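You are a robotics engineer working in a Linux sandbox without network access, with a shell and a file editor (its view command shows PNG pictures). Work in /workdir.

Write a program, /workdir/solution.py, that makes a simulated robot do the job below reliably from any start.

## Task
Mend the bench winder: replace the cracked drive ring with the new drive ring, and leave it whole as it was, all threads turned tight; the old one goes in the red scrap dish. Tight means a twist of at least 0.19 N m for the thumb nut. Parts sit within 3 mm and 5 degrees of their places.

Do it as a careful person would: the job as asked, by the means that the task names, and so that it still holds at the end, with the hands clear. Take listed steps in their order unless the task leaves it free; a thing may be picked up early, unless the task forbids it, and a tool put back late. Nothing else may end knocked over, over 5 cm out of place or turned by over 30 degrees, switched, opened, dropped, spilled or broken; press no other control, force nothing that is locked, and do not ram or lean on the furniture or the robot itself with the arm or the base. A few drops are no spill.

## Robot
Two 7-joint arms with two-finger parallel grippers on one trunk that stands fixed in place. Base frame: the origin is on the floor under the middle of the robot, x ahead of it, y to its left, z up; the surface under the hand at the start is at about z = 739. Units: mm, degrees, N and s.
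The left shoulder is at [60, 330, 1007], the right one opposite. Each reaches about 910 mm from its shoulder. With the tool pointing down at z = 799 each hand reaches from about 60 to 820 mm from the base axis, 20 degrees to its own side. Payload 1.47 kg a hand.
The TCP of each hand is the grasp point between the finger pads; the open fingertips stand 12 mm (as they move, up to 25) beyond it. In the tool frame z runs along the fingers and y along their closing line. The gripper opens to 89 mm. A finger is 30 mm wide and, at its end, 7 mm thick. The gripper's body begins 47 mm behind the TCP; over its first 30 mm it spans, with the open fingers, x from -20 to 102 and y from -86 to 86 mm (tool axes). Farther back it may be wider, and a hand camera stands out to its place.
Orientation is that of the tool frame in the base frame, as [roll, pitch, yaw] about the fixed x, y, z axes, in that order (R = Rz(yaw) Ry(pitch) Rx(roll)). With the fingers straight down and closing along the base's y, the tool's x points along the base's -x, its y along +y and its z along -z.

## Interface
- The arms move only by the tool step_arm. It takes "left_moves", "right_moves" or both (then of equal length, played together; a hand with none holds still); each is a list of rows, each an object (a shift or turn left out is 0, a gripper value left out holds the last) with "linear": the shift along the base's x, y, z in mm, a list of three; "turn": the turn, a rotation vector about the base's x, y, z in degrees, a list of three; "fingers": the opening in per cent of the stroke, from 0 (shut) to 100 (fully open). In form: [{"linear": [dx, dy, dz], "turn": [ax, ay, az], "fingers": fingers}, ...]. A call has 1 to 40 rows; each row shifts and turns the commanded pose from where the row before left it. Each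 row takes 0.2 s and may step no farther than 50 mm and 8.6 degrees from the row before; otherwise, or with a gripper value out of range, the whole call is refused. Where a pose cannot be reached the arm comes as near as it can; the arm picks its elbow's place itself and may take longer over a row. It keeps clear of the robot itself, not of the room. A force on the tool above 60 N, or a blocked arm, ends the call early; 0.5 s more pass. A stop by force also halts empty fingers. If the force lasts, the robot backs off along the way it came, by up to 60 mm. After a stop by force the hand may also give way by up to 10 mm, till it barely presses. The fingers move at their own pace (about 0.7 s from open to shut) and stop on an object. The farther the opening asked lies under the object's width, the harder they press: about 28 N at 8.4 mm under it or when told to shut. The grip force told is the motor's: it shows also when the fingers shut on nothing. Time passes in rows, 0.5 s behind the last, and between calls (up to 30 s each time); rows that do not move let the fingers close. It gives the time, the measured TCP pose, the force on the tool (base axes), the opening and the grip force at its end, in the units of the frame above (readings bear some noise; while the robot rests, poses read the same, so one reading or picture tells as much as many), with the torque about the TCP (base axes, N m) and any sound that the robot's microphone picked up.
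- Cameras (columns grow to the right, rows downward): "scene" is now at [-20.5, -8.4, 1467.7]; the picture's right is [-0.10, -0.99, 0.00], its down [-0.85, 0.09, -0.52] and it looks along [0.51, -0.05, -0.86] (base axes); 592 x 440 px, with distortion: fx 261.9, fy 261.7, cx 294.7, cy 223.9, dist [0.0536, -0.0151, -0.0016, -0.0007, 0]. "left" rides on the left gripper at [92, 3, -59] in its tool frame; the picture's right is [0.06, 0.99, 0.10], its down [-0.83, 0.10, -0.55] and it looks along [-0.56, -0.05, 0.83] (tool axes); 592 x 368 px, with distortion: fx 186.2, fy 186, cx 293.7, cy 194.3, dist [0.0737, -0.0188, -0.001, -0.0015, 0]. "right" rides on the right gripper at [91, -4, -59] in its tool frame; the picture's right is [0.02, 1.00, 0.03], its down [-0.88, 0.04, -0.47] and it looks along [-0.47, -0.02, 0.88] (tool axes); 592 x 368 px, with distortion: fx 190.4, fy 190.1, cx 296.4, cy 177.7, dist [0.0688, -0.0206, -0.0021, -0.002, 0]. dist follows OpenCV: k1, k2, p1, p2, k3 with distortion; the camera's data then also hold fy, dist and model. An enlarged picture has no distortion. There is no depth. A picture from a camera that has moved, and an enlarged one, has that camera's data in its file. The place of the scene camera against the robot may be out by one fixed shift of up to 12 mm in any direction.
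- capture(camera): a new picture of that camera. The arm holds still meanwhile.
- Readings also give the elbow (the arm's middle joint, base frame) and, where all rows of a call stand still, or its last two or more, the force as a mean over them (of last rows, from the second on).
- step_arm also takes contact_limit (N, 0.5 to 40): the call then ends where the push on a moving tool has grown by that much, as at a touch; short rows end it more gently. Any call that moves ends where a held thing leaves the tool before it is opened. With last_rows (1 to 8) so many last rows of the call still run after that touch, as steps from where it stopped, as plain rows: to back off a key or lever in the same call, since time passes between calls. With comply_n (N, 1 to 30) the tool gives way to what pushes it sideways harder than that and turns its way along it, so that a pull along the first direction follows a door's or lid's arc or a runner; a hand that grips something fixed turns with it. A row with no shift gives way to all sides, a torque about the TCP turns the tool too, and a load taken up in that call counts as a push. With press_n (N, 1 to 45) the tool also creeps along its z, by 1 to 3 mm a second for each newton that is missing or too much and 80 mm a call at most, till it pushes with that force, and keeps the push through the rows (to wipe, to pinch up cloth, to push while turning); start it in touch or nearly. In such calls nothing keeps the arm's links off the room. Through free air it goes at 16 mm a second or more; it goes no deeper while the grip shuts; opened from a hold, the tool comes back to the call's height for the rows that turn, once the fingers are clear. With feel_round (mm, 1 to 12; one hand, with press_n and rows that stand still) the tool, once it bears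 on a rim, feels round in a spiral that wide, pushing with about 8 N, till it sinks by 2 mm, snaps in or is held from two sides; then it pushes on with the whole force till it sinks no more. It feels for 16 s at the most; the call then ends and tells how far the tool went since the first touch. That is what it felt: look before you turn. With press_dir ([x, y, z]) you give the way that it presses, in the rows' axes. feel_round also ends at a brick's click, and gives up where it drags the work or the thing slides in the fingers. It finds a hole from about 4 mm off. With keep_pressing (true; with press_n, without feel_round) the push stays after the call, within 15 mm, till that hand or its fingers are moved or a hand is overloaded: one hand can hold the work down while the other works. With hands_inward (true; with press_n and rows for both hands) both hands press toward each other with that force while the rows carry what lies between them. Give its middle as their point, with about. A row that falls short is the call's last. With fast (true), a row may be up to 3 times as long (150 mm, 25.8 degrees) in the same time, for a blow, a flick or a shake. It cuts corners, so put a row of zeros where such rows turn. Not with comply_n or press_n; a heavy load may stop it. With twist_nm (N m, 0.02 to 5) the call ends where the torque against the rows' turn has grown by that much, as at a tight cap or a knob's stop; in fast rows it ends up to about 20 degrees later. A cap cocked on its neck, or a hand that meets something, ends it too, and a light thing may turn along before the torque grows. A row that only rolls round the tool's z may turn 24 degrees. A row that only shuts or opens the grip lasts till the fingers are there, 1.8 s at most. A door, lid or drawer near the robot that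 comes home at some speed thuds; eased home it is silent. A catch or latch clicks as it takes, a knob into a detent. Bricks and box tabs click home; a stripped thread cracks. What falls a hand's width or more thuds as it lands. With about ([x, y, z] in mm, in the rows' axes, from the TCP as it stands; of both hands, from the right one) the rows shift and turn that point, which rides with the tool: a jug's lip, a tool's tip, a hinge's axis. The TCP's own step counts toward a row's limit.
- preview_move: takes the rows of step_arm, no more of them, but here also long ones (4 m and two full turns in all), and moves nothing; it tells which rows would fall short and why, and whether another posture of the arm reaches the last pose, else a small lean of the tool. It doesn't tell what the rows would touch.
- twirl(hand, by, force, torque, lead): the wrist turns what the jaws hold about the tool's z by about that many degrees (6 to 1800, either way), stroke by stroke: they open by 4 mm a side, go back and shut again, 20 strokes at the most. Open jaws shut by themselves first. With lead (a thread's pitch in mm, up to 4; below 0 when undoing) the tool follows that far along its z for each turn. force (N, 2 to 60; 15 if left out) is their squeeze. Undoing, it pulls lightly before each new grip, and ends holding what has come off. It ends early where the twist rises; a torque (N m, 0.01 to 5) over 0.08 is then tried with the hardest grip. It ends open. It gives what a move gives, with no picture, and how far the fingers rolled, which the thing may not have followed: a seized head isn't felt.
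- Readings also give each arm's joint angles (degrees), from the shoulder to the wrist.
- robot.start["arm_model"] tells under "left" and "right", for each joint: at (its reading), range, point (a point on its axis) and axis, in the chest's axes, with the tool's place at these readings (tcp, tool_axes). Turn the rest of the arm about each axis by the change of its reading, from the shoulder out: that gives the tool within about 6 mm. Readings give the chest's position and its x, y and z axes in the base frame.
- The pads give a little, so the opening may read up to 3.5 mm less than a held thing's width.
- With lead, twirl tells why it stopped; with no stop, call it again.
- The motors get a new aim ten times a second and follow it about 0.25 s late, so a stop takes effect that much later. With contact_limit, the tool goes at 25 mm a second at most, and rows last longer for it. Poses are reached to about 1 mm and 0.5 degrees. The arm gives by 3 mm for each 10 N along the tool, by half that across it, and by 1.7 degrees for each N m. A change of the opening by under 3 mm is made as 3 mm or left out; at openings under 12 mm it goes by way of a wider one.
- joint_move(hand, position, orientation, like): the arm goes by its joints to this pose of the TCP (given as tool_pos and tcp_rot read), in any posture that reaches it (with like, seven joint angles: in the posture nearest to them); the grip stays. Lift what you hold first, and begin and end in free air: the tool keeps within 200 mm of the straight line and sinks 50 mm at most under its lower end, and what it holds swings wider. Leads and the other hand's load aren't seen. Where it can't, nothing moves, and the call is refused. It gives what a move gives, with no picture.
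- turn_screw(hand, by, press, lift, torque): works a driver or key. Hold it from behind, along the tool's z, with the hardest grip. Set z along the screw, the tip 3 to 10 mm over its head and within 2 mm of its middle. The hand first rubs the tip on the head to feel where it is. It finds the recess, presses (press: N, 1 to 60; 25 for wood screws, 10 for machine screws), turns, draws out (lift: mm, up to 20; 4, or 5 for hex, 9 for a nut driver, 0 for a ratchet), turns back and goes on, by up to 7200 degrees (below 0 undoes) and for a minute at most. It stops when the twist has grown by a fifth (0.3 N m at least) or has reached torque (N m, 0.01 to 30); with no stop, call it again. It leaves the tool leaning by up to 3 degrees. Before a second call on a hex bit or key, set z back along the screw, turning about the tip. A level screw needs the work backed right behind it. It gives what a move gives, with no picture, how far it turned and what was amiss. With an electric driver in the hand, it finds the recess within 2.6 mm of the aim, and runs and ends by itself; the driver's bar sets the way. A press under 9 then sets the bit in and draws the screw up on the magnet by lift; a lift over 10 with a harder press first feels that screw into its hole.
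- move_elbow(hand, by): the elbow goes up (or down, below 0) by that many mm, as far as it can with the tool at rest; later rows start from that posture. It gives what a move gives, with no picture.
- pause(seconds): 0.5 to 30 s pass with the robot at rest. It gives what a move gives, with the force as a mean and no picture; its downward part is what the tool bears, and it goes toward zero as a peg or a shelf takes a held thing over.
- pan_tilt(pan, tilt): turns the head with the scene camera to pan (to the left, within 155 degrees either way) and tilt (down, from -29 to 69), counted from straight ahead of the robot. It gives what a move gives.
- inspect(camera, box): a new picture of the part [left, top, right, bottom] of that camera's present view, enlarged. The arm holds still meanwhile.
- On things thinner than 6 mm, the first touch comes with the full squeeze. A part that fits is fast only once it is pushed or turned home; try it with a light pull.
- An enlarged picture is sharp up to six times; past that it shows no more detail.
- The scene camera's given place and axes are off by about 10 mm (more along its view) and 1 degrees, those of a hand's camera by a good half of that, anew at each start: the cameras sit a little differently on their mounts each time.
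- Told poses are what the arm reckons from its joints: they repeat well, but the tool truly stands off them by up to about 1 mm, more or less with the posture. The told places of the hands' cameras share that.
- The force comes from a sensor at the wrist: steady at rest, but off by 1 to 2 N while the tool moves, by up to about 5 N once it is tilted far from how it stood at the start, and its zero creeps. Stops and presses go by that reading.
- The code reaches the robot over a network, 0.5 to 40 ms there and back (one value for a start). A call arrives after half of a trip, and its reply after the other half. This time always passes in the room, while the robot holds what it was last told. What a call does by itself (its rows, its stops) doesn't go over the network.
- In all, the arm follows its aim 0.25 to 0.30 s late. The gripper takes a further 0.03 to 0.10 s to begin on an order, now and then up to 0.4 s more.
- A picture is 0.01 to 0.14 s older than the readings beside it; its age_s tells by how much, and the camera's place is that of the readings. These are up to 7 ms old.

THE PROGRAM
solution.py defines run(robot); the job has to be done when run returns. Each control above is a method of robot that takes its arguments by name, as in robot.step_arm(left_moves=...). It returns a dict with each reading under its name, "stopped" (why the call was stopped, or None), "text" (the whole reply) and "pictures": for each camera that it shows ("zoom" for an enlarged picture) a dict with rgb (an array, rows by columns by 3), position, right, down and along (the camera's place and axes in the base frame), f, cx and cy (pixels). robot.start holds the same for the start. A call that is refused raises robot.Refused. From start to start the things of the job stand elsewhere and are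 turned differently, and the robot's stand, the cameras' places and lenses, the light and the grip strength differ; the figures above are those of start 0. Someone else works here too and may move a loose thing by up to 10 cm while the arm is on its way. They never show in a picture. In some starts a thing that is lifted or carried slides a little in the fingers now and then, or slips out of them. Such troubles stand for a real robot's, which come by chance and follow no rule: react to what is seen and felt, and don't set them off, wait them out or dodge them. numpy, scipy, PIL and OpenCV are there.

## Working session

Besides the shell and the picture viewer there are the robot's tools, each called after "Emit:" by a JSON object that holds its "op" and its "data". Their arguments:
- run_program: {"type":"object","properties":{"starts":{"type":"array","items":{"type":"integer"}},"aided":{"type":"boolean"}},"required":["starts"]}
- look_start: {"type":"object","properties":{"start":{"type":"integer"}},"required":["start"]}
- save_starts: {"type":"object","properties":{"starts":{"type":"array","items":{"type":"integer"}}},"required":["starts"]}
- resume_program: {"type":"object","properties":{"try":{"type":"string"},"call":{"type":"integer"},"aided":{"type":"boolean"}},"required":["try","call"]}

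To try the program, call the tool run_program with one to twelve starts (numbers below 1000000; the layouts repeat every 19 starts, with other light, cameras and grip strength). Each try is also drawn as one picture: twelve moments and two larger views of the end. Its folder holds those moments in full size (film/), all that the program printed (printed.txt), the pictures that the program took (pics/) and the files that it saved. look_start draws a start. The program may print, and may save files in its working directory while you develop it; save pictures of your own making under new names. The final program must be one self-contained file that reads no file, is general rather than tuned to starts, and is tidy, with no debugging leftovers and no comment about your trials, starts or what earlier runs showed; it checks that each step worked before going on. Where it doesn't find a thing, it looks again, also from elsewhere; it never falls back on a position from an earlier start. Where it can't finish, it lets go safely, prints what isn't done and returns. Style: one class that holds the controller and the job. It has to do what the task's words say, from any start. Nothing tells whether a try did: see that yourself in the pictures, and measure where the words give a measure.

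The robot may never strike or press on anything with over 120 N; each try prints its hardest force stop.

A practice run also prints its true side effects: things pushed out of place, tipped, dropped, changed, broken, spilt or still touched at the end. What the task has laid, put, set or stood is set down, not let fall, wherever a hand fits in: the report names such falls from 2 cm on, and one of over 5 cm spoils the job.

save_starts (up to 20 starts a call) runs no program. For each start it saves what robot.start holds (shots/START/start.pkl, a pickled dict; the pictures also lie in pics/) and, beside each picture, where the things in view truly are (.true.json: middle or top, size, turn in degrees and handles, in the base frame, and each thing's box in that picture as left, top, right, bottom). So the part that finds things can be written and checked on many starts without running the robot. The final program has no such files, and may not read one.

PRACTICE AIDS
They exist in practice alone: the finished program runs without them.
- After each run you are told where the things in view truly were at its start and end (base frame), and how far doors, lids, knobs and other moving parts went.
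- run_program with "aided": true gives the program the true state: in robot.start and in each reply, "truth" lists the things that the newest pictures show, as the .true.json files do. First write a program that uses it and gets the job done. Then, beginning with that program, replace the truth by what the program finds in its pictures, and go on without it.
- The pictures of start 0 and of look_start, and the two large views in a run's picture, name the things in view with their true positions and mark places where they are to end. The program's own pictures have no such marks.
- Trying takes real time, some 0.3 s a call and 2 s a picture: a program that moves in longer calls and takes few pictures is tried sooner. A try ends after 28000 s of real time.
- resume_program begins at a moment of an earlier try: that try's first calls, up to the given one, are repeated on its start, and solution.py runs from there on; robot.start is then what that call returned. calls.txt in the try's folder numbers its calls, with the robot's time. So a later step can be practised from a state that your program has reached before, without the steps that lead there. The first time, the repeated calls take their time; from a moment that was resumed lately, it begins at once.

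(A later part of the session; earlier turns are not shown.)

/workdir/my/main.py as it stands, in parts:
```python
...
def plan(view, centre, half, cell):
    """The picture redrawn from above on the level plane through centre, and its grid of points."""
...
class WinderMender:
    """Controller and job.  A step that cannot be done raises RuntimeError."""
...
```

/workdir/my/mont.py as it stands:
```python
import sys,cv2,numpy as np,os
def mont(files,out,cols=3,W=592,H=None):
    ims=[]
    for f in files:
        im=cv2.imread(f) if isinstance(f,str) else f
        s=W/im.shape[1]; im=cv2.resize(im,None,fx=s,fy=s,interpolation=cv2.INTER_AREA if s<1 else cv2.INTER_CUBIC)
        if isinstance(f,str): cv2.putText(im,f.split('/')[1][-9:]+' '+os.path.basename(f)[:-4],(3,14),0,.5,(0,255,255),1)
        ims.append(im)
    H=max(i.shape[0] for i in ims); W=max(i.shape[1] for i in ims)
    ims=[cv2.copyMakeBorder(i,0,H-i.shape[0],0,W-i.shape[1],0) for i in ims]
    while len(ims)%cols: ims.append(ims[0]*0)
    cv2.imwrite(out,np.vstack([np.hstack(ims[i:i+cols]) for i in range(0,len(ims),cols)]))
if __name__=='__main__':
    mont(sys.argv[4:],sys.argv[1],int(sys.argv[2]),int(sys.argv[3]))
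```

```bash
        if (misses < 1.2).sum() < 6:
            return False
        self.arm["calibrated"] = True
        self.spindle, self.table = point[:2], point[2] - PARTS[NUT]["seat"] * self.scale
        return True

    def calibrate_on_part(self, part):
        """Calibrate the second hand's camera on a part that lies on the table."""
        for _ in range(3):
            sightings, point = [], self.places[part]
            self.arm["mount error"] = np.zeros(6)
            height = self.travel_height - point[2]
            for pose in ((-150, 0, 0, height + 40), (-150, 20, 70, height), (-150, 20, -70, height),
                         (-60, 0, 0, height), (30, 0, 0, height), (30, 70, 0, height)):
                self.sight(sightings, part, point, pose, 25, 0.1)
            if len(sightings) >= 5:
                point, _, misses = self.fit_camera(sightings, point, 0.05)
                if misses.max() < 1.5:
                    self.places[part], self.arm["calibrated"] = point, True
                    return
            self.arm["mount error"] = np.zeros(6)
            self.places[part] = next(self.search(part), point)
        raise RuntimeError(f"the {self.hand} camera could not be calibrated")

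    # ------------------------------------------------------------- the bench

    def size(self, part, name):
        return PARTS[part][name] * self.scale

    def seat(self, part):
        return np.r_[self.spindle, self.table + self.size(part, "seat")]

    def from_winder(self, points):
        return self.spindle + self.scale * turned(points, self.heading)

    def winder_distance(self, points, box):
        return self.scale * box_distance(turned(points[..., :2] - self.spindle, -self.heading) / self.scale, box)

    def dish_box(self):
        _, long, short, _ = self.dish
        return -short / 2, short / 2, -long / 2, long / 2

    def dish_distance(self, points):
        return box_distance(turned(points[..., :2] - self.dish[0], -self.dish[3]), self.dish_box())

    def on_spindle(self, point):
        return np.linalg.norm(point[:2] - self.spindle) < 3

    def find_winder(self):
        """Find the winder by its green plate and the nut on it, and calibrate the nearer hand there."""
        for x, y in ((520, 40), (520, -250), (520, 300)):
            middle = np.array([x, y, self.table + PLATE_HEIGHT])
            view = self.scene_view(middle, 330)
            image, grid = plan(view, middle, 400, 2.0)
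            seen = in_view(view, grid)
            redness = tones(cv2.GaussianBlur(image, (0, 0), 1.0))[..., 1]
            tried = []
            for depth in (0.3, 0.2, 0.42, 0.12):
                green = np.uint8(seen & (redness < np.median(redness[seen]) - depth))
                green = cv2.morphologyEx(green, cv2.MORPH_OPEN, np.ones((2, 2)))
                plates = [r for r in rectangles(green, grid) if 125 < r[1] < 185 and 68 < r[2] < 112]
                for centre, _, _, heading in sorted(plates, key=lambda plate: plate[0][0]):
                    if any(np.linalg.norm(centre - other) < 20 for other in tried):
                        continue
                    tried.append(centre)
                    if self.try_winder(view, centre, heading):
                        return
        raise RuntimeError("the winder's thumb nut was not found")

    def try_winder(self, view, centre, heading):
        """Check a green plate of the scene view with a hand camera."""
        top = np.r_[centre, self.table + PARTS[NUT]["seat"]]
        image, grid = plan(view, top, 70, 1.0)
        yellowness = cv2.GaussianBlur(tones(image)[..., 2], (0, 0), 7.0)
        if yellowness.max() < np.median(yellowness) + 0.3:
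            return False
        guess = grid.reshape(-1, 3)[yellowness.argmax()]
        for _, face, _ in find_circles(view, guess, (4.0, 13.2), 10, (0.93, 1.0, 1.07), 0.7)[:1]:
            guess = face
        self.hand = min(SIDE, key=lambda hand: max(np.linalg.norm(guess[:2] - self.arms[hand]["shoulder"]),
                                                   REACH - 30))
        if not self.calibrate_on_nut(guess):
            self.scale = 1.0
            self.park()
            return False
        nut = self.seat(NUT)
        self.scene_shift = nut - at_height(view, guess, nut[2])
        self.heading = heading if turned(guess[:2] - centre, -heading)[1] > 0 else heading + 180
        self.places = {part: self.seat(part) for part in (NUT, COLLAR, OLD_RING)}
        return True

    def see_dish(self, view, near, reach):
        """Note the red dish if the view shows it whole: what is red both at its rim's and its foot's height."""
        red = True
        for height in (0.0, DISH_HEIGHT):
            image, grid = plan(view, np.r_[near[:2], self.table + height], reach, 1.5)
            seen = in_view(view, grid)
            if not seen.any():
                return False
            redness = tones(cv2.GaussianBlur(image, (0, 0), 1.0))[..., 1]
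            usual = np.median(redness[seen])
            most = cv2.blur(np.where(seen, redness, usual), (30, 30)).max()
            mask = np.uint8(seen & (redness > usual + max(0.25, 0.45 * (most - usual))))
            mask = cv2.morphologyEx(mask, cv2.MORPH_OPEN, np.ones((3, 3)))
            border = cv2.dilate(np.uint8(~seen), np.ones((3, 3)))
            filled = np.zeros_like(mask)
            for contour in cv2.findContours(mask, cv2.RETR_EXTERNAL, cv2.CHAIN_APPROX_NONE)[0]:
                if border[contour[:, 0, 1], contour[:, 0, 0]].sum() < 15:
                    cv2.fillConvexPoly(filled, cv2.convexHull(contour), 1)
            red = red & (filled > 0)
        for found in rectangles(red, grid):
            if 85 < found[1] < 145 and 65 < found[2] < 120:
                self.dish = found
                return True
        return False

    def views_round(self, point):
        """Wide views for a search, with the middle of each: over a point, round it, then by the head."""
        for shift in ((0, 0), (-110, 0), (0, 170), (0, -170), (-170, 170), (-170, -170)):
            middle = np.r_[point[:2] + shift, self.table]
            self.travel(middle, z=self.travel_height + (0 if self.held else 50))
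            yield self.hand_view(middle, 150), middle
        if not self.held:
            self.park()
            for shift in ((0, 0), (0, 300), (0, -300), (-200, 0)):
                middle = np.r_[self.spindle + shift, self.table]
                yield self.scene_view(middle, 200), middle

    def find_dish(self):
        near = self.dish[0] if self.dish else self.from_winder([-30, -200])
        if not any(self.see_dish(view, middle, 260) for view, middle in self.views_round(near)):
            raise RuntimeError("the red scrap dish was not found")

    def looks_like(self, view, part, centre):
        """Whether the colours round a face's centre are those of this part."""
        face, tyre, ground = (band_tone(view, centre, a * self.scale, b * self.scale)
                              for a, b in ((7, 10.5), (15, 18.5), (27, 36)))
        if part == NUT:
            return face[2] > ground[2] + 0.4 and tyre[0] > ground[0] - 0.35
        if part == COLLAR:
            return face[2] < ground[2] + 0.4
        whole = np.median(tones(view["rgb"][::8, ::8]).reshape(-1, 3), 0)
        reddish = tyre[1] > min(whole[1], face[1]) + 0.05
        return face[0] > tyre[0] - 0.2 and reddish == (part == OLD_RING)

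    def floor_at(self, point):
        """Height of what a loose part at this point would lie on."""
        if self.winder_distance(point, BODY) < 0:
            return self.table + PLATE_HEIGHT * self.scale
        return self.table + (DISH_FLOOR if self.dish and self.dish_distance(point) < 0 else 0.0)

    def candidates(self, view, part, middle):
        """Where a wide view seems to show a part lying, best first."""
        shape, found = PARTS[part], []
        others = [place[:2] for name, place in self.places.items() if name != part]
        taken = np.array(others + [self.from_winder(post[:2]) for post in POSTS])
        for centre, floor, reach in ((middle[:2], 0.0, 260), (self.from_winder([15, -30]), PLATE_HEIGHT, 110)):
            z = self.table + (floor + shape["height"]) * self.scale
            for score, point, _ in find_circles(view, np.r_[centre, z], (shape["bore"] - 0.4, *shape["rims"]),
                                                reach, self.scale * np.array([0.98, 1.03]), 0.8):
                if (score > 0.22 and abs(self.floor_at(point) + self.size(part, "height") - z) < 8
                        and np.linalg.norm(taken - point[:2], axis=1).min() > 14
                        and self.looks_like(view, part, point)):
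                    found.append((score, at_height(view, point, self.floor_at(point) + self.size(part, "height"))))
        return [point for _, point in sorted(found, key=lambda item: -item[0])[:2]]

    def search(self, part):
        near = self.places.get(part, self.from_winder([0, 160]))
        for view, middle in self.views_round(near):
            yield from self.candidates(view, part, middle)

    def see_on_spindle(self, part, z):
        """Centre of a part's top face if it is on the spindle near height z."""
        guess = np.r_[self.spindle, z]
        view = self.hand_view(guess, 34)
        face = self.see_face(view, part, guess, 18, 0.15)
        if face is None:
            return None
        ray = face[0] - view["position"]
        stretch = (self.spindle - view["position"][:2]) @ ray[:2] / (ray[:2] @ ray[:2])
        point = view["position"] + stretch * ray
        fits = abs(face[1] * stretch / self.scale - 1) < 0.05 and point[2] > self.seat(part)[2] - 3
        return np.r_[self.spindle, point[2]] if fits and self.on_spindle(point) else None

    def see_lying(self, part, guess, reach):
        """Centre of a part's top face if it lies flat near a guess."""
        view = self.hand_view(guess, reach + 24)
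        face = self.see_face(view, part, guess, reach)
        if face is None or abs(face[1] / self.scale - 1) > 0.05:
            return None
        moved = np.linalg.norm(face[0] - guess) > 6
        return None if moved and not self.looks_like(view, part, face[0]) else face[0]

    def see(self, part, guess, reach=15):
        return self.see_on_spindle(part, guess[2]) if self.on_spindle(guess) else self.see_lying(part, guess, reach)

    def locate(self, part):
        """Find a part, first where it was last seen; the open hand ends over it."""
        def guesses():
            if part in self.places:
                yield self.places[part]
            yield from self.search(part)

        for guess in guesses():
            yaw = self.grip_yaw(part, guess)
            for turn in (0, 40):
                self.travel(guess, yaw + turn * np.sign(self.middle_yaw(guess) - yaw),
                            opening=self.size(part, "width") + 14)
                point = self.see(part, guess)
                if point is not None:
                    self.places[part] = point
                    return point
        raise RuntimeError(f"the {part} was not found")

    def obstacles(self, but):
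        """Points on the top edges of all that is known to stand on the bench, save one part."""
        def raised(points, z):
            return np.c_[points, np.full(len(points), z)]

        edges = [raised(self.from_winder(outline(box)), self.table + height * self.scale)
                 for box, height in ((BODY, PLATE_HEIGHT), (LUGS, 8.0))]
        edges += [raised(self.from_winder(circle(radius, 16) + (x, y)), self.table + height * self.scale)
                  for x, y, radius, height in POSTS]
        edges += [raised(place[:2] + circle(self.size(part, "width") / 2, 24), place[2])
                  for part, place in self.places.items() if part != but]
        if self.dish:
            wall = np.array(self.dish_box()) + [4, -4, 4, -4]
            edges.append(raised(self.dish[0] + turned(outline(wall), self.dish[3]), self.table + DISH_HEIGHT))
        return np.vstack(edges)

    def grip_yaw(self, part, top):
        """The yaw that leaves the hand most room round a part whose top face is centred at top."""
        points = self.obstacles(part) - top + (self.size(part, "height") - 2) * UP
        points = points[np.linalg.norm(points[:, :2], axis=1) > 6]
        half = self.size(part, "width") / 2 + 7
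        hand = ((0, (-15, 15, -half - 8, half + 8)), (16, (-15, 15, -half - 15, half + 15)),
                (40, (-18, 18, -half - 42, half + 42)), (66, (-104, 22, -half - 42, half + 42)))

        def merit(yaw):
            local = turned(points, -yaw)
            room = min(box_distance(local[local[:, 2] > above], box).min(initial=10.0) for above, box in hand)
            return room - 0.02 * abs(yaw)

        middle = self.middle_yaw(top)
        return max((yaw for yaw in middle + np.arange(-158, 159, 4) if abs(wrapped(yaw)) <= 115), key=merit)

    def free_spot(self, part, hands):
        """Carry the held part over a bare piece of table that these hands reach; returns that point."""
        steps = np.arange(-260.0, 261.0, 5.0)
        spots = np.stack(np.meshgrid(steps[steps < 40], steps), -1).reshape(-1, 2) + self.spindle
        spots = spots[[all(self.reaches(spot, hand, 25) for hand in hands) for spot in spots]]
        room = np.minimum(self.winder_distance(spots, BODY), self.winder_distance(spots, LUGS))
        room = np.minimum(room, self.dish_distance(spots) - 10)
        for name, place in self.places.items():
            if name != part:
                room = np.minimum(room, np.linalg.norm(spots - place[:2], axis=1) - 30)
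        spots = spots[room > 46]
        spots = np.c_[spots, np.full(len(spots), self.table)]
        spots = spots[np.argsort(np.linalg.norm(spots[:, :2] - self.from_winder([-30, -15]), axis=1))]
        for _ in range(4):
            if not len(spots):
                break
            self.travel(spots[0])
            view = self.hand_view(spots[0], 90)
            image, grid = plan(view, spots[0], 130, 1.0)
            busy = grid[(np.abs(squared_gradient(image, 1.5)) > 0.075 ** 2) | ~in_view(view, grid)]
            near = np.linalg.norm(spots - spots[0], axis=1) < 60
            for spot in spots[near]:
                if (np.linalg.norm(busy - spot, axis=1) < 40).sum() < 12:
                    return spot
            spots = spots[~near]
        raise RuntimeError(f"no free place was found for the {part}")

    # -------------------------------------------------------- handling parts

    def grips(self, part):
        return abs(self.read("finger_gap") - self.size(part, "width")) < 3 and self.read("finger_force") > 4

    def shut_on(self, part):
        self.fingers(self.size(part, "width") - 10)
        return self.grips(part)

    def grip_height(self, part, top):
        """TCP height at which the fingertips end just over the lower face of a part with this top."""
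        return top - self.size(part, "height") + 2 + fingertip(self.size(part, "width"))

    def held_top(self):
        return self.read("tool_pos") + turned(self.hold, self.yaw)

    def height_for(self, bottom):
        """TCP height that brings the held part's lower face to this height."""
        return bottom + self.size(self.held, "height") - self.hold[2]

    def let_go(self):
        """Open the fingers, note where the part should now be, and rise."""
        part, top = self.held, self.held_top()
        if not self.on_spindle(top):
            top[2] = self.floor_at(top) + self.size(part, "height")
        self.places[part], self.held = top, None
        self.fingers(self.size(part, "width") + 10)
        self.move(z=max(self.aim[2], self.travel_height), pace=20)

    def pick(self, part):
        """From over a part: go down round it, look once more, grip it and lift it."""
        top = self.places[part]
        self.travel(top, self.grip_yaw(part, top), opening=self.size(part, "width") + 14)
        self.move(z=min(self.aim[2], top[2] + 38), pace=20)
        for _ in range(2):
            if not self.on_spindle(top):
                top = self.see_lying(part, top, 8)
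                if top is None:
                    return False
                self.places[part] = top
            if np.linalg.norm(top[:2] - self.aim[:2]) > 0.5:
                self.move(top, pace=5)
            depth = self.grip_height(part, top[2])
            if self.aim[2] > depth + 1 and not self.creep(depth, 5.0, 4.0) and self.aim[2] > depth + 3:
                return False
        if not self.shut_on(part):
            self.fingers(self.size(part, "width") + 14)
            return False
        self.held, self.hold = part, turned(top - self.read("tool_pos"), -self.yaw) * [1, 0, 1]
        if self.on_spindle(top):
            self.draw_off()
        self.move(z=self.travel_height, pace=15)
        if not self.grips(part):
            self.let_go()
        return self.held is not None

    def draw_off(self):
        """Slide the held part up and off the spindle, easing it with small turns where it sticks."""
        clear = self.height_for(self.table + SPINDLE_HEIGHT * self.scale + 3)
        for limit, turn in ((10, 8), (20, -8), (30, 8), (40, -8)):
            if self.creep(clear, limit, 3.0) or not self.grips(self.held):
                return
            self.move(self.read("tool_pos"), yaw=self.yaw + turn * SIDE[self.hand], free=False)
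        raise RuntimeError(f"the {self.held} does not come off the spindle")

    def check_hold(self):
        """Measure how the part now sits in the fingers.  Returns its tilt, or None if its face isn't seen."""
        part, guess = self.held, self.held_top()
        view = self.hand_view(guess, 28)
        face = self.see_face(view, part, guess, 12, 0.1)
        if face is None:
            return None
        if np.linalg.norm(face[0] - guess) < 1.2 and abs(face[1] / self.scale - 1) < 0.02:
            top = face[0]
        else:
            top = view["position"] + (face[0] - view["position"]) * self.scale / face[1]
        self.hold = turned(top - self.read("tool_pos"), -self.yaw)
        return 0.0

    def set_down(self, spot):
        """Lower the held part till it stands on what lies at spot, and let go."""
        part = self.held
        yaw = self.grip_yaw(part, spot + self.size(part, "height") * UP)
        self.travel(spot[:2] - turned(self.hold, yaw)[:2], yaw)
        if self.grips(part):
            self.move(z=self.height_for(self.table + DISH_HEIGHT + 12), pace=20)
        if self.grips(part) and self.creep(self.height_for(spot[2] + 10), 4.0, 5.0):
            self.creep(self.height_for(spot[2] - 6), 3.0)
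        miss = self.read("tool_pos")[2] - self.height_for(spot[2])
        if self.grips(part) and not -5 < miss < 10:
            self.move(z=self.travel_height, pace=20)
            return False
        self.let_go()
        return True

    def put_on_table(self, hands=None):
        part = self.held
        if not any(self.set_down(self.free_spot(part, hands or [self.hand])) for _ in range(3)):
            raise RuntimeError(f"the {part} could not be set down")

    def put_in_dish(self):
        for _ in range(3):
            self.find_dish()
            if not self.reaches(self.dish[0]):
                return self.put_on_table(list(SIDE))
            if self.set_down(np.r_[self.dish[0], self.table + DISH_FLOOR]):
                return
        raise RuntimeError("the cracked ring could not be set down in the dish")

    def slide_on(self, top):
        """Put the held part over the spindle and down till its top face is at most at height top."""
        part = self.held
        yaw = self.middle_yaw(self.spindle) + 135 if part == NUT else self.grip_yaw(part, self.seat(part))
        tip = self.table + SPINDLE_HEIGHT * self.scale
        self.travel(self.spindle, yaw)
        for gap in (10, 3):
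            if not self.grips(part) or self.check_hold() is None:
                return False
            self.move(self.spindle, self.height_for(tip + gap), pivot=self.hold, pace=5)
        goal = self.height_for(top - self.size(part, "height"))
        self.creep(goal - 3, 4.0)
        for force, width in ((6, 2), (8, 3), (12, 4), (20, 2)):
            if not self.grips(part) or self.read("tool_pos")[2] < goal + 1.2:
                break
            self.move(free=False, press_n=force, feel_round=width)
        return self.grips(part) and self.read("tool_pos")[2] < goal + 1.2

    def put_on_spindle(self):
        part = self.held
        if self.slide_on(self.seat(part)[2]) or not self.grips(part):
            self.let_go()
        else:
            self.draw_off()
            self.put_on_table()

    def fetch(self, part, goal):
        """Get a located part into a hand that reaches goal, by way of the table if it has to change hands."""
        place = self.places[part]
        able = [hand for hand in (self.hand, self.other_hand()) if self.reaches(place, hand, -8)]
        if not able:
            raise RuntimeError(f"the {part} is out of reach")
        direct = [hand for hand in able if self.reaches(goal, hand, -8)
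                  and (self.arms[hand]["calibrated"] or not self.on_spindle(place))]
        hand = (direct or able)[0]
        if hand != self.hand:
            self.use(hand)
            if not self.arm["calibrated"]:
                self.calibrate_on_part(part)
            self.locate(part)
        if not self.pick(part):
            return False
        if not direct:
            self.put_on_table(list(SIDE))
        return self.held is not None

    def transfer(self, part, goal, put, arrived):
        """Move a part until it is seen where it belongs."""
        for _ in range(8):
            if arrived(self.locate(part)):
                return
            if self.fetch(part, goal()):
                put()
        if not arrived(self.locate(part)):
            raise RuntimeError(f"the {part} could not be brought to its place")

    # --------------------------------------------------------------- the nut

    def take_nut_again(self, yaw, top):
        """Open, wind the wrist back to yaw and grip the nut, whose top face is at height top."""
        self.fingers(self.size(NUT, "width") + 11)
        self.move(yaw=yaw, spin=23, free=False)
        self.move(self.spindle, self.grip_height(NUT, top) + 0.7, pace=10)
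        if not self.shut_on(NUT):
            raise RuntimeError("the thumb nut is not between the fingers")
        self.hold = np.array([0.0, 0.0, top - self.read("tool_pos")[2]])

    def nut_lifts(self):
        """A light pull: whether the gripped nut is free of the thread."""
        height = self.aim[2]
        if self.creep(height + 3.5, 5.0, 1.0) and self.read("tool_pos")[2] > height + 2.5:
            return True
        self.move(z=height, free=False)
        return False

    def undo_nut(self):
        """Turn the nut off by half turns, trying it with a light pull, and lay it on the table."""
        middle, top = self.middle_yaw(self.spindle), self.places[NUT][2]
        self.travel(self.spindle, middle - 135)
        for stroke in range(26):
            self.take_nut_again(middle - 135, top)
            self.move(z=self.aim[2] + PITCH / 2, yaw=middle + 45, spin=20 if stroke else 8, free=False)
            top += PITCH / 2
            self.places[NUT] = np.r_[self.spindle, top]
            if stroke >= 7 and self.nut_lifts():
                self.held = NUT
                self.draw_off()
                self.put_on_table()
                return
        raise RuntimeError("the thumb nut does not come off")

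    def start_nut(self):
        """Set the held nut on the spindle and turn it, pressing lightly, till the thread holds it."""
        middle = self.middle_yaw(self.spindle)
        tip = self.table + SPINDLE_HEIGHT * self.scale
        if self.slide_on(tip + self.size(NUT, "height") - 3.5):
            for _ in range(3):
                self.move(yaw=middle - 135, spin=12, pivot=self.hold, free=False, press_n=3, twist_nm=0.2)
                if not self.nut_lifts():
                    break
                self.creep(self.aim[2] - 6, 3.0)
                self.take_nut_again(middle + 135, self.held_top()[2])
            self.let_go()
        elif self.grips(NUT):
            self.draw_off()
            self.put_on_table()
        else:
            self.let_go()

    def twist(self):
        """Mean torque on the tool about the vertical, at rest."""
        self.step([{"linear": [0, 0, 0]}] * 3)
        return self.read("moment")[2]

    def tighten_nut(self):
        """Run the nut down, then turn it on slowly till the wrist feels enough twist."""
        middle, top = self.middle_yaw(self.spindle), self.locate(NUT)[2]
        first, last, seat = middle + 45, middle - 135, self.seat(NUT)[2]
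        for _ in range(24):
            self.take_nut_again(first, top)
            ran = self.move(z=self.aim[2] - PITCH / 2, yaw=last, spin=20 if top > seat + 2 else 8, free=False,
                            twist_nm=0.12)
            top = max(seat, top - PITCH * (first - self.yaw) / 360)
            if not ran and top < seat + 1.5:
                break
        for _ in range(4):
            self.fingers(self.size(NUT, "width") + 11)
            idle = self.twist()
            self.take_nut_again(middle - 45, seat)
            while self.yaw > last:
                felt = self.twist() - idle
                if felt >= TWIST_ENOUGH:
                    self.fingers(self.size(NUT, "width") + 14)
                    self.places[NUT] = self.seat(NUT)
                    return
                self.move(yaw=self.yaw - 30, spin=1.0, free=False, twist_nm=max(0.04, TWIST_WANTED - felt))
        raise RuntimeError("the thumb nut does not get tight")

    # --------------------------------------------------------------- the job

    def survey(self):
        for self.hand in SIDE:
            self.unwind_wrist()
            self.park()
        self.find_winder()
        self.worker = self.hand
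        self.locate(NEW_RING)
        self.find_dish()

    def remove(self, part):
        self.transfer(part, lambda: self.spindle, self.put_on_table,
                      lambda top: self.winder_distance(top, BODY) > 0)

    def remove_nut(self):
        self.undo_nut()
        self.remove(NUT)

    def scrap_old_ring(self):
        self.transfer(OLD_RING, lambda: self.dish[0], self.put_in_dish, lambda top: self.dish_distance(top) < -15)
        self.use(self.worker)

    def fit(self, part):
        self.transfer(part, lambda: self.spindle, self.put_on_spindle,
                      lambda top: self.on_spindle(top) and top[2] < self.seat(part)[2] + 1.5)

    def refit_nut(self):
        self.transfer(NUT, lambda: self.spindle, self.start_nut,
                      lambda top: self.on_spindle(top) and top[2] < self.seat(NUT)[2] + 8.5 * self.scale)
        self.tighten_nut()
        if self.locate(NUT)[2] > self.seat(NUT)[2] + 1.5:
            raise RuntimeError("the thumb nut is tight but not down on the collar")

    def withdraw(self):
        """Set down whatever is held, open the hand and take it clear."""
        if self.held and self.grips(self.held):
            self.creep(self.height_for(self.table - 3), 4.0, 5.0)
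        self.held = None
        self.fingers(max(self.read("finger_gap") + 10, 45))
        self.park()

    def run(self):
        steps = [
            ("find the winder, the new ring and the dish", self.survey),
            ("take off the thumb nut", self.remove_nut),
            ("take off the clamp collar", lambda: self.remove(COLLAR)),
            ("put the cracked ring in the scrap dish", self.scrap_old_ring),
            ("fit the new ring", lambda: self.fit(NEW_RING)),
            ("refit the clamp collar", lambda: self.fit(COLLAR)),
            ("refit and tighten the thumb nut", self.refit_nut),
        ]
        try:
            while steps:
                steps[0][1]()
                steps.pop(0)
            print("The winder is mended.")
        except (RuntimeError, self.robot.Refused) as trouble:
            print(f"Stopped: {trouble}. Not done: {'; '.join(name for name, _ in steps)}.")
        self.withdraw()


def run(robot):
    WinderMender(robot).run()
E
cat > my/dbg.py <<'E'


# ======================= development wrapper =======================
import pickle, time, traceback, inspect as _insp
np.set_printoptions(precision=2, suppress=True, linewidth=250)
def _f(v):
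    if isinstance(v, dict): return '<view>' if 'rgb' in v else str({k: _f(x) for k, x in v.items()})
    if isinstance(v, (list, tuple)): return '(' + ','.join(_f(x) for x in v[:6]) + ')' if len(str(len(v))) < 3 and not (v and isinstance(v[0], tuple) and isinstance(v[0][0], dict)) else '[%d]' % len(v)
    if isinstance(v, (float, np.floating)): return '%.3f' % v if abs(v) < 2 else '%.1f' % v
    if callable(v): return 'fn'
    return ' '.join(str(v).split())
def instrument(robot):
    log = open('log.txt', 'w'); st = {'d': 0, 'n': 0, 'T': {}, 'views': [], 'new': {}}
    def say(*a): print('  ' * st['d'] + ' '.join(map(str, a)), file=log, flush=True)
    class Proxy:
        start = robot.start; Refused = robot.Refused
        def __getattr__(s, name):
            def call(**k):
                st['n'] += 1
                r = getattr(robot, name)(**k)
                if r.get('pictures'):
                    st['new'] = {t['name']: t for t in r.get('truth', [])}; st['T'].update(st['new'])
                if name in ('step_arm', 'joint_move', 'twirl'):
                    h = m.hand
                    skip = ('time_s', 'left_', 'right_', 'chest', 'head pan', 'left joints allow', 'right joints allow')
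                    extra = [l[:130].replace('the force on the tool changed by as much as was asked', 'CONTACT').split('; the commanded')[0] for l in r['text'].split('\n') if not l.startswith(skip)]
                    say('.#%d' % st['n'], 't', r['time_s'], h[0], *r[h + '_tool_pos'], '|', *r[h + '_tcp_rot'], 'F', *r[h + '_ft_force'], 'Mz', r[h + '_moment'][2], 'gap', r[h + '_finger_gap'], r[h + '_finger_force'], 'q7', round(r[h + '_joint angles'][6]), *['%s=%s' % (a, _f(b)) for a, b in k.items() if 'moves' not in a], *extra)
                return r
            return call
    m = WinderMender(Proxy())
    quiet = 'describe_arm read rotation step fingers reaches middle_yaw easy_yaw move creep travel other_hand corrected enlarge size seat from_winder winder_distance dish_box dish_distance on_spindle floor_at obstacles grips grip_height held_top height_for run hand_view see shut_on grip_yaw hand_room'.split()
    def wrap(name, fn):
        def w(*a, **k):
            leaf = name in ('see_face', 'looks_like', 'fit_camera', 'see_dish', 'hand_picture', 'see_pose')
            if not leaf: say('>' + name, *[_f(x) for x in a])
            st['d'] += 1
            try: r = fn(*a, **k)
            finally: st['d'] -= 1
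            if name in ('hand_picture', 'scene_view'):
                v = m.corrected(r) if name == 'hand_picture' else r
                st['views'].append(dict(view=dict(v, rgb=cv2.imencode('.png', v['rgb'])[1]), n=st['n'], args=a, by=[f.function for f in _insp.stack()[1:9] if f.function != 'w'], T=dict(st['new']), held=m.held, hold=np.copy(m.hold), tcp=m.read('tool_pos'), yaw=m.yaw, scale=m.scale, table=m.table, spindle=m.spindle, heading=m.heading, places=dict(m.places), dish=m.dish))
                say('pic', len(st['views']) - 1)
                return r
            x = ''
            part = m.held if name == 'check_hold' else next((p for p in a if isinstance(p, str) and p in PARTS), None)
            if name in ('check_hold', 'see_lying', 'see_on_spindle') and part in st['new']:
                t = st['new'][part]; x = 'TRUE %s top %.1f tilt %s' % (t['centre'][:2], (t['centre'][2] + sum(t['foot_top_z'])) / 3 + m.size(part, 'height') / 2, t['tilt'])
            if name == 'check_hold': x += ' hold %s top %s' % (_f(m.hold), _f(m.held_top()))
            if name == 'see_dish': x = _f(m.dish)
            if name == 'try_winder': x = 'spindle %s table %.1f scale %.3f heading %.1f err %s' % (_f(m.spindle), m.table, m.scale, m.heading, _f(m.arm['mount error']))
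            if r is not None or x or name.startswith('see'): say('<' + name, *([_f(p) for p in a[1:3]] if name == 'looks_like' else []), _f(r), x)
            return r
        return w
    for name, fn in vars(WinderMender).items():
        if callable(fn) and not name.startswith('_') and name not in quiet and not _insp.isgeneratorfunction(fn):
            setattr(m, name, wrap(name, getattr(m, name)))
    m.say = say; m.st = st
    return m
def run(robot):
    m = instrument(robot); t = time.process_time()
    try: script(m)
    finally:
        pickle.dump(m.st['views'], open('views.pkl', 'wb')); m.say('cpu', time.process_time() - t)
def script(m):
    m.run()
E
cat > my/build.sh <<'E'
#!/bin/bash
cd /workdir; cat my/main.py my/dbg.py "$@" > solution.py; python3 -c "import runpy; runpy.run_path('solution.py')"; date
E
chmod +x my/build.sh; my/build.sh
```

```text
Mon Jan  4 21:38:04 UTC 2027
```

Emit:
{"op": "run_program", "data": {"starts": [19,11,15], "aided": true}}

```text
start 19: the program ran to its end; ended at 323 s after 203 calls; force stops 0; side effects: none; picture: runs/009_start19/film.png
truly, at the start (base frame, mm): new drive ring middle [389.0, 197.0, 746.0], turned 134.0 degrees; clamp collar middle [466.0, 86.0, 808.0], turned -88.0 degrees; thumb nut middle [466.0, 86.0, 820.0], turned -88.0 degrees; cracked drive ring middle [466.0, 86.0, 795.0], turned -88.0 degrees; red scrap dish top [430.0, -136.0, 743.0], turned -105.0 degrees; scrap dish middle [430.0, -136.0, 754.0], turned -105.0 degrees; bust section middle [440.0, -330.0, 757.0], turned -127.0 degrees; waist section middle [551.0, -349.0, 760.0], turned -151.0 degrees; shoulder section middle [605.0, -438.0, 766.0], turned -109.0 degrees; leaflet middle [714.0, 138.0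, 867.0], turned -80.0 degrees; hip section middle [414.0, -496.0, 763.0], turned -35.0 degrees
truly, at the end (base frame, mm): new drive ring middle [389.0, 197.0, 746.0], turned 134.0 degrees; clamp collar middle [466.0, 86.0, 808.0], turned -88.0 degrees; thumb nut middle [375.0, 71.0, 745.0], turned 76.0 degrees; cracked drive ring middle [466.0, 86.0, 796.0], turned -88.0 degrees; red scrap dish top [430.0, -136.0, 743.0], turned -105.0 degrees; hip section middle [414.0, -496.0, 763.0], turned -35.0 degrees
Stopped: the cracked drive ring was not found. Not done: put the cracked ring in the scrap dish; fit the new ring; refit the clamp collar; refit and tighten the thumb nut.

start 11: the program ran to its end; ended at 310 s after 192 calls; force stops 0; side effects: none; picture: runs/009_start11/film.png
truly, at the start (base frame, mm): new drive ring middle [596.0, 243.0, 750.0], turned -137.0 degrees; clamp collar middle [487.0, 156.0, 809.0], turned -83.0 degrees; thumb nut middle [487.0, 156.0, 821.0], turned -83.0 degrees; cracked drive ring middle [487.0, 156.0, 798.0], turned -83.0 degrees; red scrap dish top [465.0, -72.0, 748.0], turned -74.0 degrees; scrap dish middle [465.0, -72.0, 758.0], turned -74.0 degrees; bust section middle [549.0, -290.0, 761.0], turned -47.0 degrees; leaflet middle [773.0, 165.0, 868.0], turned -79.0 degrees
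truly, at the end (base frame, mm): new drive ring middle [596.0, 243.0, 750.0], turned -137.0 degrees; clamp collar middle [487.0, 156.0, 809.0], turned -83.0 degrees; thumb nut middle [402.0, 137.0, 750.0], turned 74.0 degrees; cracked drive ring middle [487.0, 156.0, 798.0], turned -83.0 degrees; red scrap dish top [465.0, -72.0, 748.0], turned -74.0 degrees; hip section middle [457.0, -400.0, 766.0], turned -76.0 degrees
Stopped: the cracked drive ring was not found. Not done: put the cracked ring in the scrap dish; fit the new ring; refit the clamp collar; refit and tighten the thumb nut.

start 15: the program ran to its end; ended at 359 s after 230 calls; force stops 0; side effects: none; picture: runs/009_start15/film.png
truly, at the start (base frame, mm): new drive ring middle [720.0, 201.0, 741.0], turned -160.0 degrees; clamp collar middle [695.0, 53.0, 796.0], turned -87.0 degrees; thumb nut middle [695.0, 53.0, 807.0], turned -87.0 degrees; cracked drive ring middle [695.0, 53.0, 785.0], turned -87.0 degrees; red scrap dish top [669.0, -214.0, 739.0], turned -92.0 degrees; scrap dish middle [669.0, -214.0, 749.0], turned -92.0 degrees; bust section middle [614.0, -372.0, 754.0], turned -93.0 degrees
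truly, at the end (base frame, mm): new drive ring middle [720.0, 201.0, 741.0], turned -160.0 degrees; clamp collar middle [695.0, 53.0, 796.0], turned -87.0 degrees; thumb nut middle [610.0, 38.0, 740.0], turned -110.0 degrees; cracked drive ring middle [695.0, 53.0, 785.0], turned -87.0 degrees; red scrap dish top [669.0, -214.0, 739.0], turned -92.0 degrees
Stopped: the cracked drive ring was not found. Not done: put the cracked ring in the scrap dish; fit the new ring; refit the clamp collar; refit and tighten the thumb nut.
```

```bash
cd /workdir; grep -v '^ *\.#' runs/009_start19/log.txt | grep -v -E "pic |take_nut|>sight|<sight" | head -90 | cut -c1-200; grep -h "<try_winder" runs/009*/log.txt; grep -A12 ">remove clamp" runs/009_start15/log.txt | cut -c1-200
```

```text
>survey
  >unwind_wrist
  >park
  >unwind_wrist
  >park
  >find_winder
    >scene_view [520. 40. 775.] 330
    >try_winder <view> [488.95 46.44] 2.1
      >calibrate_on_nut [471.12 74.02 823. ]
          <see_face ([470.01 77.49 823. ],1.115) 
        <fit_camera ([470.01 77.49 823. ],1.115,[0.]) 
          <see_face ([475.6 84.27 823. ],1.166) 
        <fit_camera ([458.7 79.86 835.09],1.025,[0.09 0.08]) 
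          <see_face ([458.71 79.77 835.09],1.027) 
        <fit_camera ([458.66 79.72 837.32],1.027,[0.09 0.09 0.01]) 
          <see_face ([470.76 79.31 837.32],1.024) 
        <fit_camera ([465.02 86.14 838.03],1.024,[0.1 0.1 0.05 0.01]) 
        <fit_camera ([464.95 86.18 826. ],1.025,[0.06 0.08 0.05 0.01]) 
          <see_face ([465.29 86.5 826. ],1.032) 
        <fit_camera ([465.08 86.18 826. ],1.024,[0.1 0.11 0.08 0.01 0.06]) 
          <see_face ([465.34 85.87 826. ],1.030) 
        <fit_camera ([465.18 86.19 826. ],1.027,[0.07 0.11 0.12 0.12 0.12 0.14]) 
          <see_face ([465.16 86.11 826. ],1.036) 
        <fit_camera ([465.19 86.17 826. ],1.030,[0.07 0.12 0.12 0.12 0.1 0.15 0.02]) 
          <see_face ([465.15 86.26 826. ],1.032) 
        <fit_camera ([465.18 86.18 826. ],1.031,[0.07 0.11 0.12 0.12 0.12 0.14 0.05 0.05]) 
      <calibrate_on_nut True 
    <try_winder True spindle [465.18 86.18] table 739.4 scale 1.031 heading 2.1 err [ 4.95 -1.74 13.63 -0.12 -0.45 -0.59]
  >locate new drive ring
    >candidates <view> new drive ring [459.08 250.98 739.42]
      <looks_like new drive ring [388.64 196.55 752.82] True 
      <looks_like new drive ring [475.04 162.15 752.82] True 
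      <looks_like new drive ring [537.44 119.75 752.82] True 
      <looks_like new drive ring [434.14 137.02 789.93] True 
      <looks_like new drive ring [510.94 140.22 789.93] True 
      <looks_like new drive ring [458.94 101.82 789.93] True 
    <candidates ([388.64 196.55 752.82],[475.04 162.15 752.82]) 
    >see_lying new drive ring [388.64 196.55 752.82] 15
      <see_face ([388.37 196.3 752.82],1.033) 
    <see_lying [388.37 196.3 752.82] TRUE [389.0, 197.0] top 752.4 tilt 0
  <locate [388.37 196.3 752.82] 
  >find_dish
    <see_dish True ([ 429.77 -137.32],120.7,89.6,-15.4)
>remove_nut
  >undo_nut
    >nut_lifts
    <nut_lifts False 
    >nut_lifts
    <nut_lifts False 
    >nut_lifts
    <nut_lifts False 
    >nut_lifts
    <nut_lifts False 
    >nut_lifts
    <nut_lifts True 
    >draw_off
    >put_on_table
      >free_spot thumb nut (left)
      <free_spot [375.18 71.18 739.42] 
      >set_down [375.18 71.18 739.42]
        >let_go
      <set_down True 
  >remove thumb nut
    >transfer thumb nut fn fn fn
      >locate thumb nut
        >see_lying thumb nut [375. 70.7 751.79] 15
          <see_face ([374.75 70.45 751.79],1.019) 
        <see_lying [374.75 70.45 751.79] TRUE [375.0, 71.0] top 751.2 tilt 0
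      <locate [374.75 70.45 751.79] 
>remove clamp collar
  >transfer clamp collar fn fn fn
    >locate clamp collar
      >see_on_spindle clamp collar 813.6
        <see_face ([483.46 88.06 813.63],1.213) 
      <see_on_spindle None TRUE [466.0, 86.0] top 813.7 tilt 0
      >see_on_spindle clamp collar 813.6
        <see_face None 
      <see_on_spindle None TRUE [466.0, 86.0] top 813.7 tilt 0
      >candidates <view> clamp collar [465.18 86.18 739.42]
        <looks_like clamp collar [537.75 137.95 750.76] True 
        <looks_like clamp collar [450.55 -36.45 750.76] True 
        <looks_like clamp collar [596.15 297.95 750.76] True 
        <looks_like clamp collar [ 478.55 -110.85 750.76] True 
        <looks_like clamp collar [603.35 149.95 750.76] True 
        <looks_like clamp collar [475.35 160.35 750.76] True 
        <looks_like clamp collar [ 479.35 -119.65 750.76] True 
        <looks_like clamp collar [593.75 307.55 750.76] True 
        <looks_like clamp collar [576.95 -55.65 750.76] True 
        <looks_like clamp collar [478.75 80.02 787.87] True 
        <looks_like clamp collar [439.55 -14.38 787.87] True 
    <try_winder True spindle [488.35 156.55] table 744.5 scale 0.985 heading 7.0 err [ 3.67 -3.84 9.83 -0.6 -0.12 0.01]
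    <try_winder True spindle [694.73 53.32] table 734.3 scale 0.931 heading 4.3 err [ -5.68 0.35 -10.84 0.27 0.04 -0.08]
    <try_winder True spindle [465.18 86.18] table 739.4 scale 1.031 heading 2.1 err [ 4.95 -1.74 13.63 -0.12 -0.45 -0.59]
>remove clamp collar
  >transfer clamp collar fn fn fn
    >locate clamp collar
      .#126 t 216.7 l 694.1 53.1 861.1 | 179.8 -0.2 178.2 F -0.5 0.2 -0.2 Mz 0.0 gap 39.8 0.1 q7 -167
      >see_on_spindle clamp collar 801.3
        pic 14
        <see_face ([711.7 54.27 801.32],1.136) 
      <see_on_spindle [694.73 53.32 821.68] TRUE [695.0, 53.0] top 801.5 tilt 0
    <locate [694.73 53.32 821.68] 
    >fetch clamp collar [694.73 53.32]
      >pick clamp collar
        .#128 t 218.0 l 694.5 53.0 861.6 | 179.8 -0.2 178.2 F -0.2 0.1 -0.3 Mz 0.01 gap 39.8 0.1 q7 -167
        .#129 t 218.9 l 694.3 52.7 859.6 | 179.8 -0.2 178.2 F -0.2 -0.1 -0.1 Mz 0.01 gap 39.8 0.0 q7 -167
```

```bash
cd /workdir; cat > my/lib.py <<'E'
import sys,pickle,glob; sys.path.insert(0,'/workdir/my')
from main import *
from mont import mont
np.set_printoptions(precision=2,suppress=True,linewidth=220)
def views(run):
    V=pickle.load(open(glob.glob(f'/workdir/runs/{run}/views.pkl')[0],'rb'))
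    for v in V: v['view']['rgb']=cv2.imdecode(v['view']['rgb'],1)
    return V
def bgr(v,txt=''):
    im=np.ascontiguousarray(v['view']['rgb'][:,:,::-1]); cv2.putText(im,txt,(4,22),0,.8,(0,255,255),2); return im
def top(view,c,half,n=400):
    im,_=plan(view,np.array(c,float),half,2*half/n); return np.ascontiguousarray(np.clip(im[::-1,::-1,::-1],0,255).astype(np.uint8))
def mender(v):
    m=WinderMender.__new__(WinderMender)
    for k in 'scale table spindle heading dish held hold'.split(): setattr(m,k,v[k])
    m.places=dict(v['places']); m.hand_view=lambda *a:v['view']; return m
if __name__=='__main__':
    ims=[]
    for a in sys.argv[3:]:
        run,idx=a.split(':'); V=views(run)
        ims+=[bgr(V[int(i)],f'{run} {i}') for i in idx.split(',')]
    mont(ims,'/workdir/my/a.png',int(sys.argv[1]),int(sys.argv[2]))
E
cat > /tmp/m.py <<'E'
import sys; sys.path.insert(0,'my')
from lib import *
ims=[]
for r in ('009_start19','009_start15','009_start11'):
    V=views(r)
    v=[v for v in V if 'see_on_spindle' in v['by']][0]
    ims.append(top(v['view'],v['args'][0],25,500))
mont(ims,'my/a.png',3,501)
E
python3 /tmp/m.py; grep -A60 ">undo_nut" runs/009_start19/log.txt | grep '\.#' | cut -c1-150 | head -22
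```

```text
    .#37 t 66.1 l 465.2 85.6 875.0 | -179.7 -0.2 -166.1 F 0.0 -0.2 0.2 Mz 0.0 gap 57.2 0.0 q7 -142
      .#38 t 67.1 l 465.1 85.4 876.3 | -179.7 -0.1 -166.1 F 0.0 -0.2 0.1 Mz 0.0 gap 39.2 0.2 q7 -142
      .#39 t 68.0 l 465.0 85.4 876.2 | -179.7 -0.2 -166.1 F -0.1 -0.1 0.1 Mz 0.0 gap 39.2 0.0 q7 -142
      .#40 t 70.2 l 465.6 85.6 841.6 | 179.9 0.0 -166.1 F 0.0 -0.2 0.2 Mz 0.01 gap 39.2 0.1 q7 -145
      .#41 t 71.1 l 465.5 86.1 841.7 | 179.8 -0.1 -166.1 F -0.2 0.9 0.5 Mz 0.04 gap 27.6 24.4 q7 -144
    .#42 t 76.9 l 465.2 86.1 842.3 | 179.9 0.2 14.0 F -0.9 1.2 2.6 Mz 0.02 gap 27.6 24.7 q7 17
      .#43 t 77.9 l 465.2 86.1 841.4 | 179.9 0.2 14.0 F 0.0 -0.4 0.2 Mz 0.01 gap 38.8 0.0 q7 17
      .#44 t 80.8 l 465.1 85.5 842.0 | 180.0 0.1 -166.1 F -0.1 -0.3 0.1 Mz -0.01 gap 38.8 0.0 q7 -145
      .#45 t 81.8 l 465.3 85.7 841.6 | 179.9 0.1 -166.1 F 0.0 -0.4 0.2 Mz 0.0 gap 38.8 0.0 q7 -145
      .#46 t 82.8 l 465.2 86.0 841.6 | 179.8 0.1 -166.0 F -0.4 0.6 0.6 Mz 0.02 gap 27.6 24.7 q7 -145
    .#47 t 85.9 l 465.5 86.2 842.2 | 179.9 0.2 14.1 F -0.2 0.1 0.2 Mz 0.01 gap 27.6 25.0 q7 18
      .#48 t 86.9 l 465.5 86.2 842.2 | 179.9 0.2 14.1 F 0.1 -0.2 0.3 Mz 0.0 gap 38.8 0.1 q7 18
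      .#49 t 89.8 l 465.1 85.7 843.0 | -179.9 0.3 -165.8 F 0.0 -0.3 0.3 Mz 0.0 gap 38.8 0.1 q7 -144
      .#50 t 90.8 l 465.1 85.7 842.8 | -179.9 0.3 -165.7 F -0.1 -0.4 0.2 Mz 0.0 gap 38.8 0.1 q7 -143
      .#51 t 91.8 l 465.0 86.2 842.8 | 180.0 0.3 -165.6 F -0.4 1.0 0.6 Mz 0.0 gap 27.6 24.7 q7 -143
    .#52 t 94.9 l 465.5 86.3 843.2 | 179.9 0.0 14.0 F 0.1 -0.4 0.1 Mz 0.02 gap 27.6 25.7 q7 18
      .#53 t 95.9 l 465.5 86.3 843.2 | 179.9 0.0 14.0 F 0.2 -0.5 0.3 Mz 0.0 gap 38.8 0.1 q7 18
      .#54 t 98.8 l 465.5 85.8 843.3 | 180.0 0.1 -166.0 F 0.3 -0.5 0.2 Mz -0.01 gap 38.8 0.1 q7 -144
      .#55 t 99.8 l 465.5 86.2 843.2 | 180.0 0.1 -165.9 F 0.3 -0.5 0.0 Mz 0.0 gap 38.8 0.1 q7 -144
      .#56 t 101.0 l 465.5 86.2 843.2 | 180.0 0.1 -165.8 F 0.2 -0.6 0.1 Mz 0.01 gap 27.6 25.0 q7 -144
    .#57 t 104.1 l 465.3 86.1 843.9 | -180.0 0.1 14.2 F -0.3 -0.3 0.1 Mz 0.01 gap 27.6 24.7 q7 19
      .#58 t 105.1 l 465.3 86.0 844.0 | -180.0 0.1 14.2 F 0.2 -0.5 0.0 Mz 0.0 gap 38.8 0.1 q7 19
```

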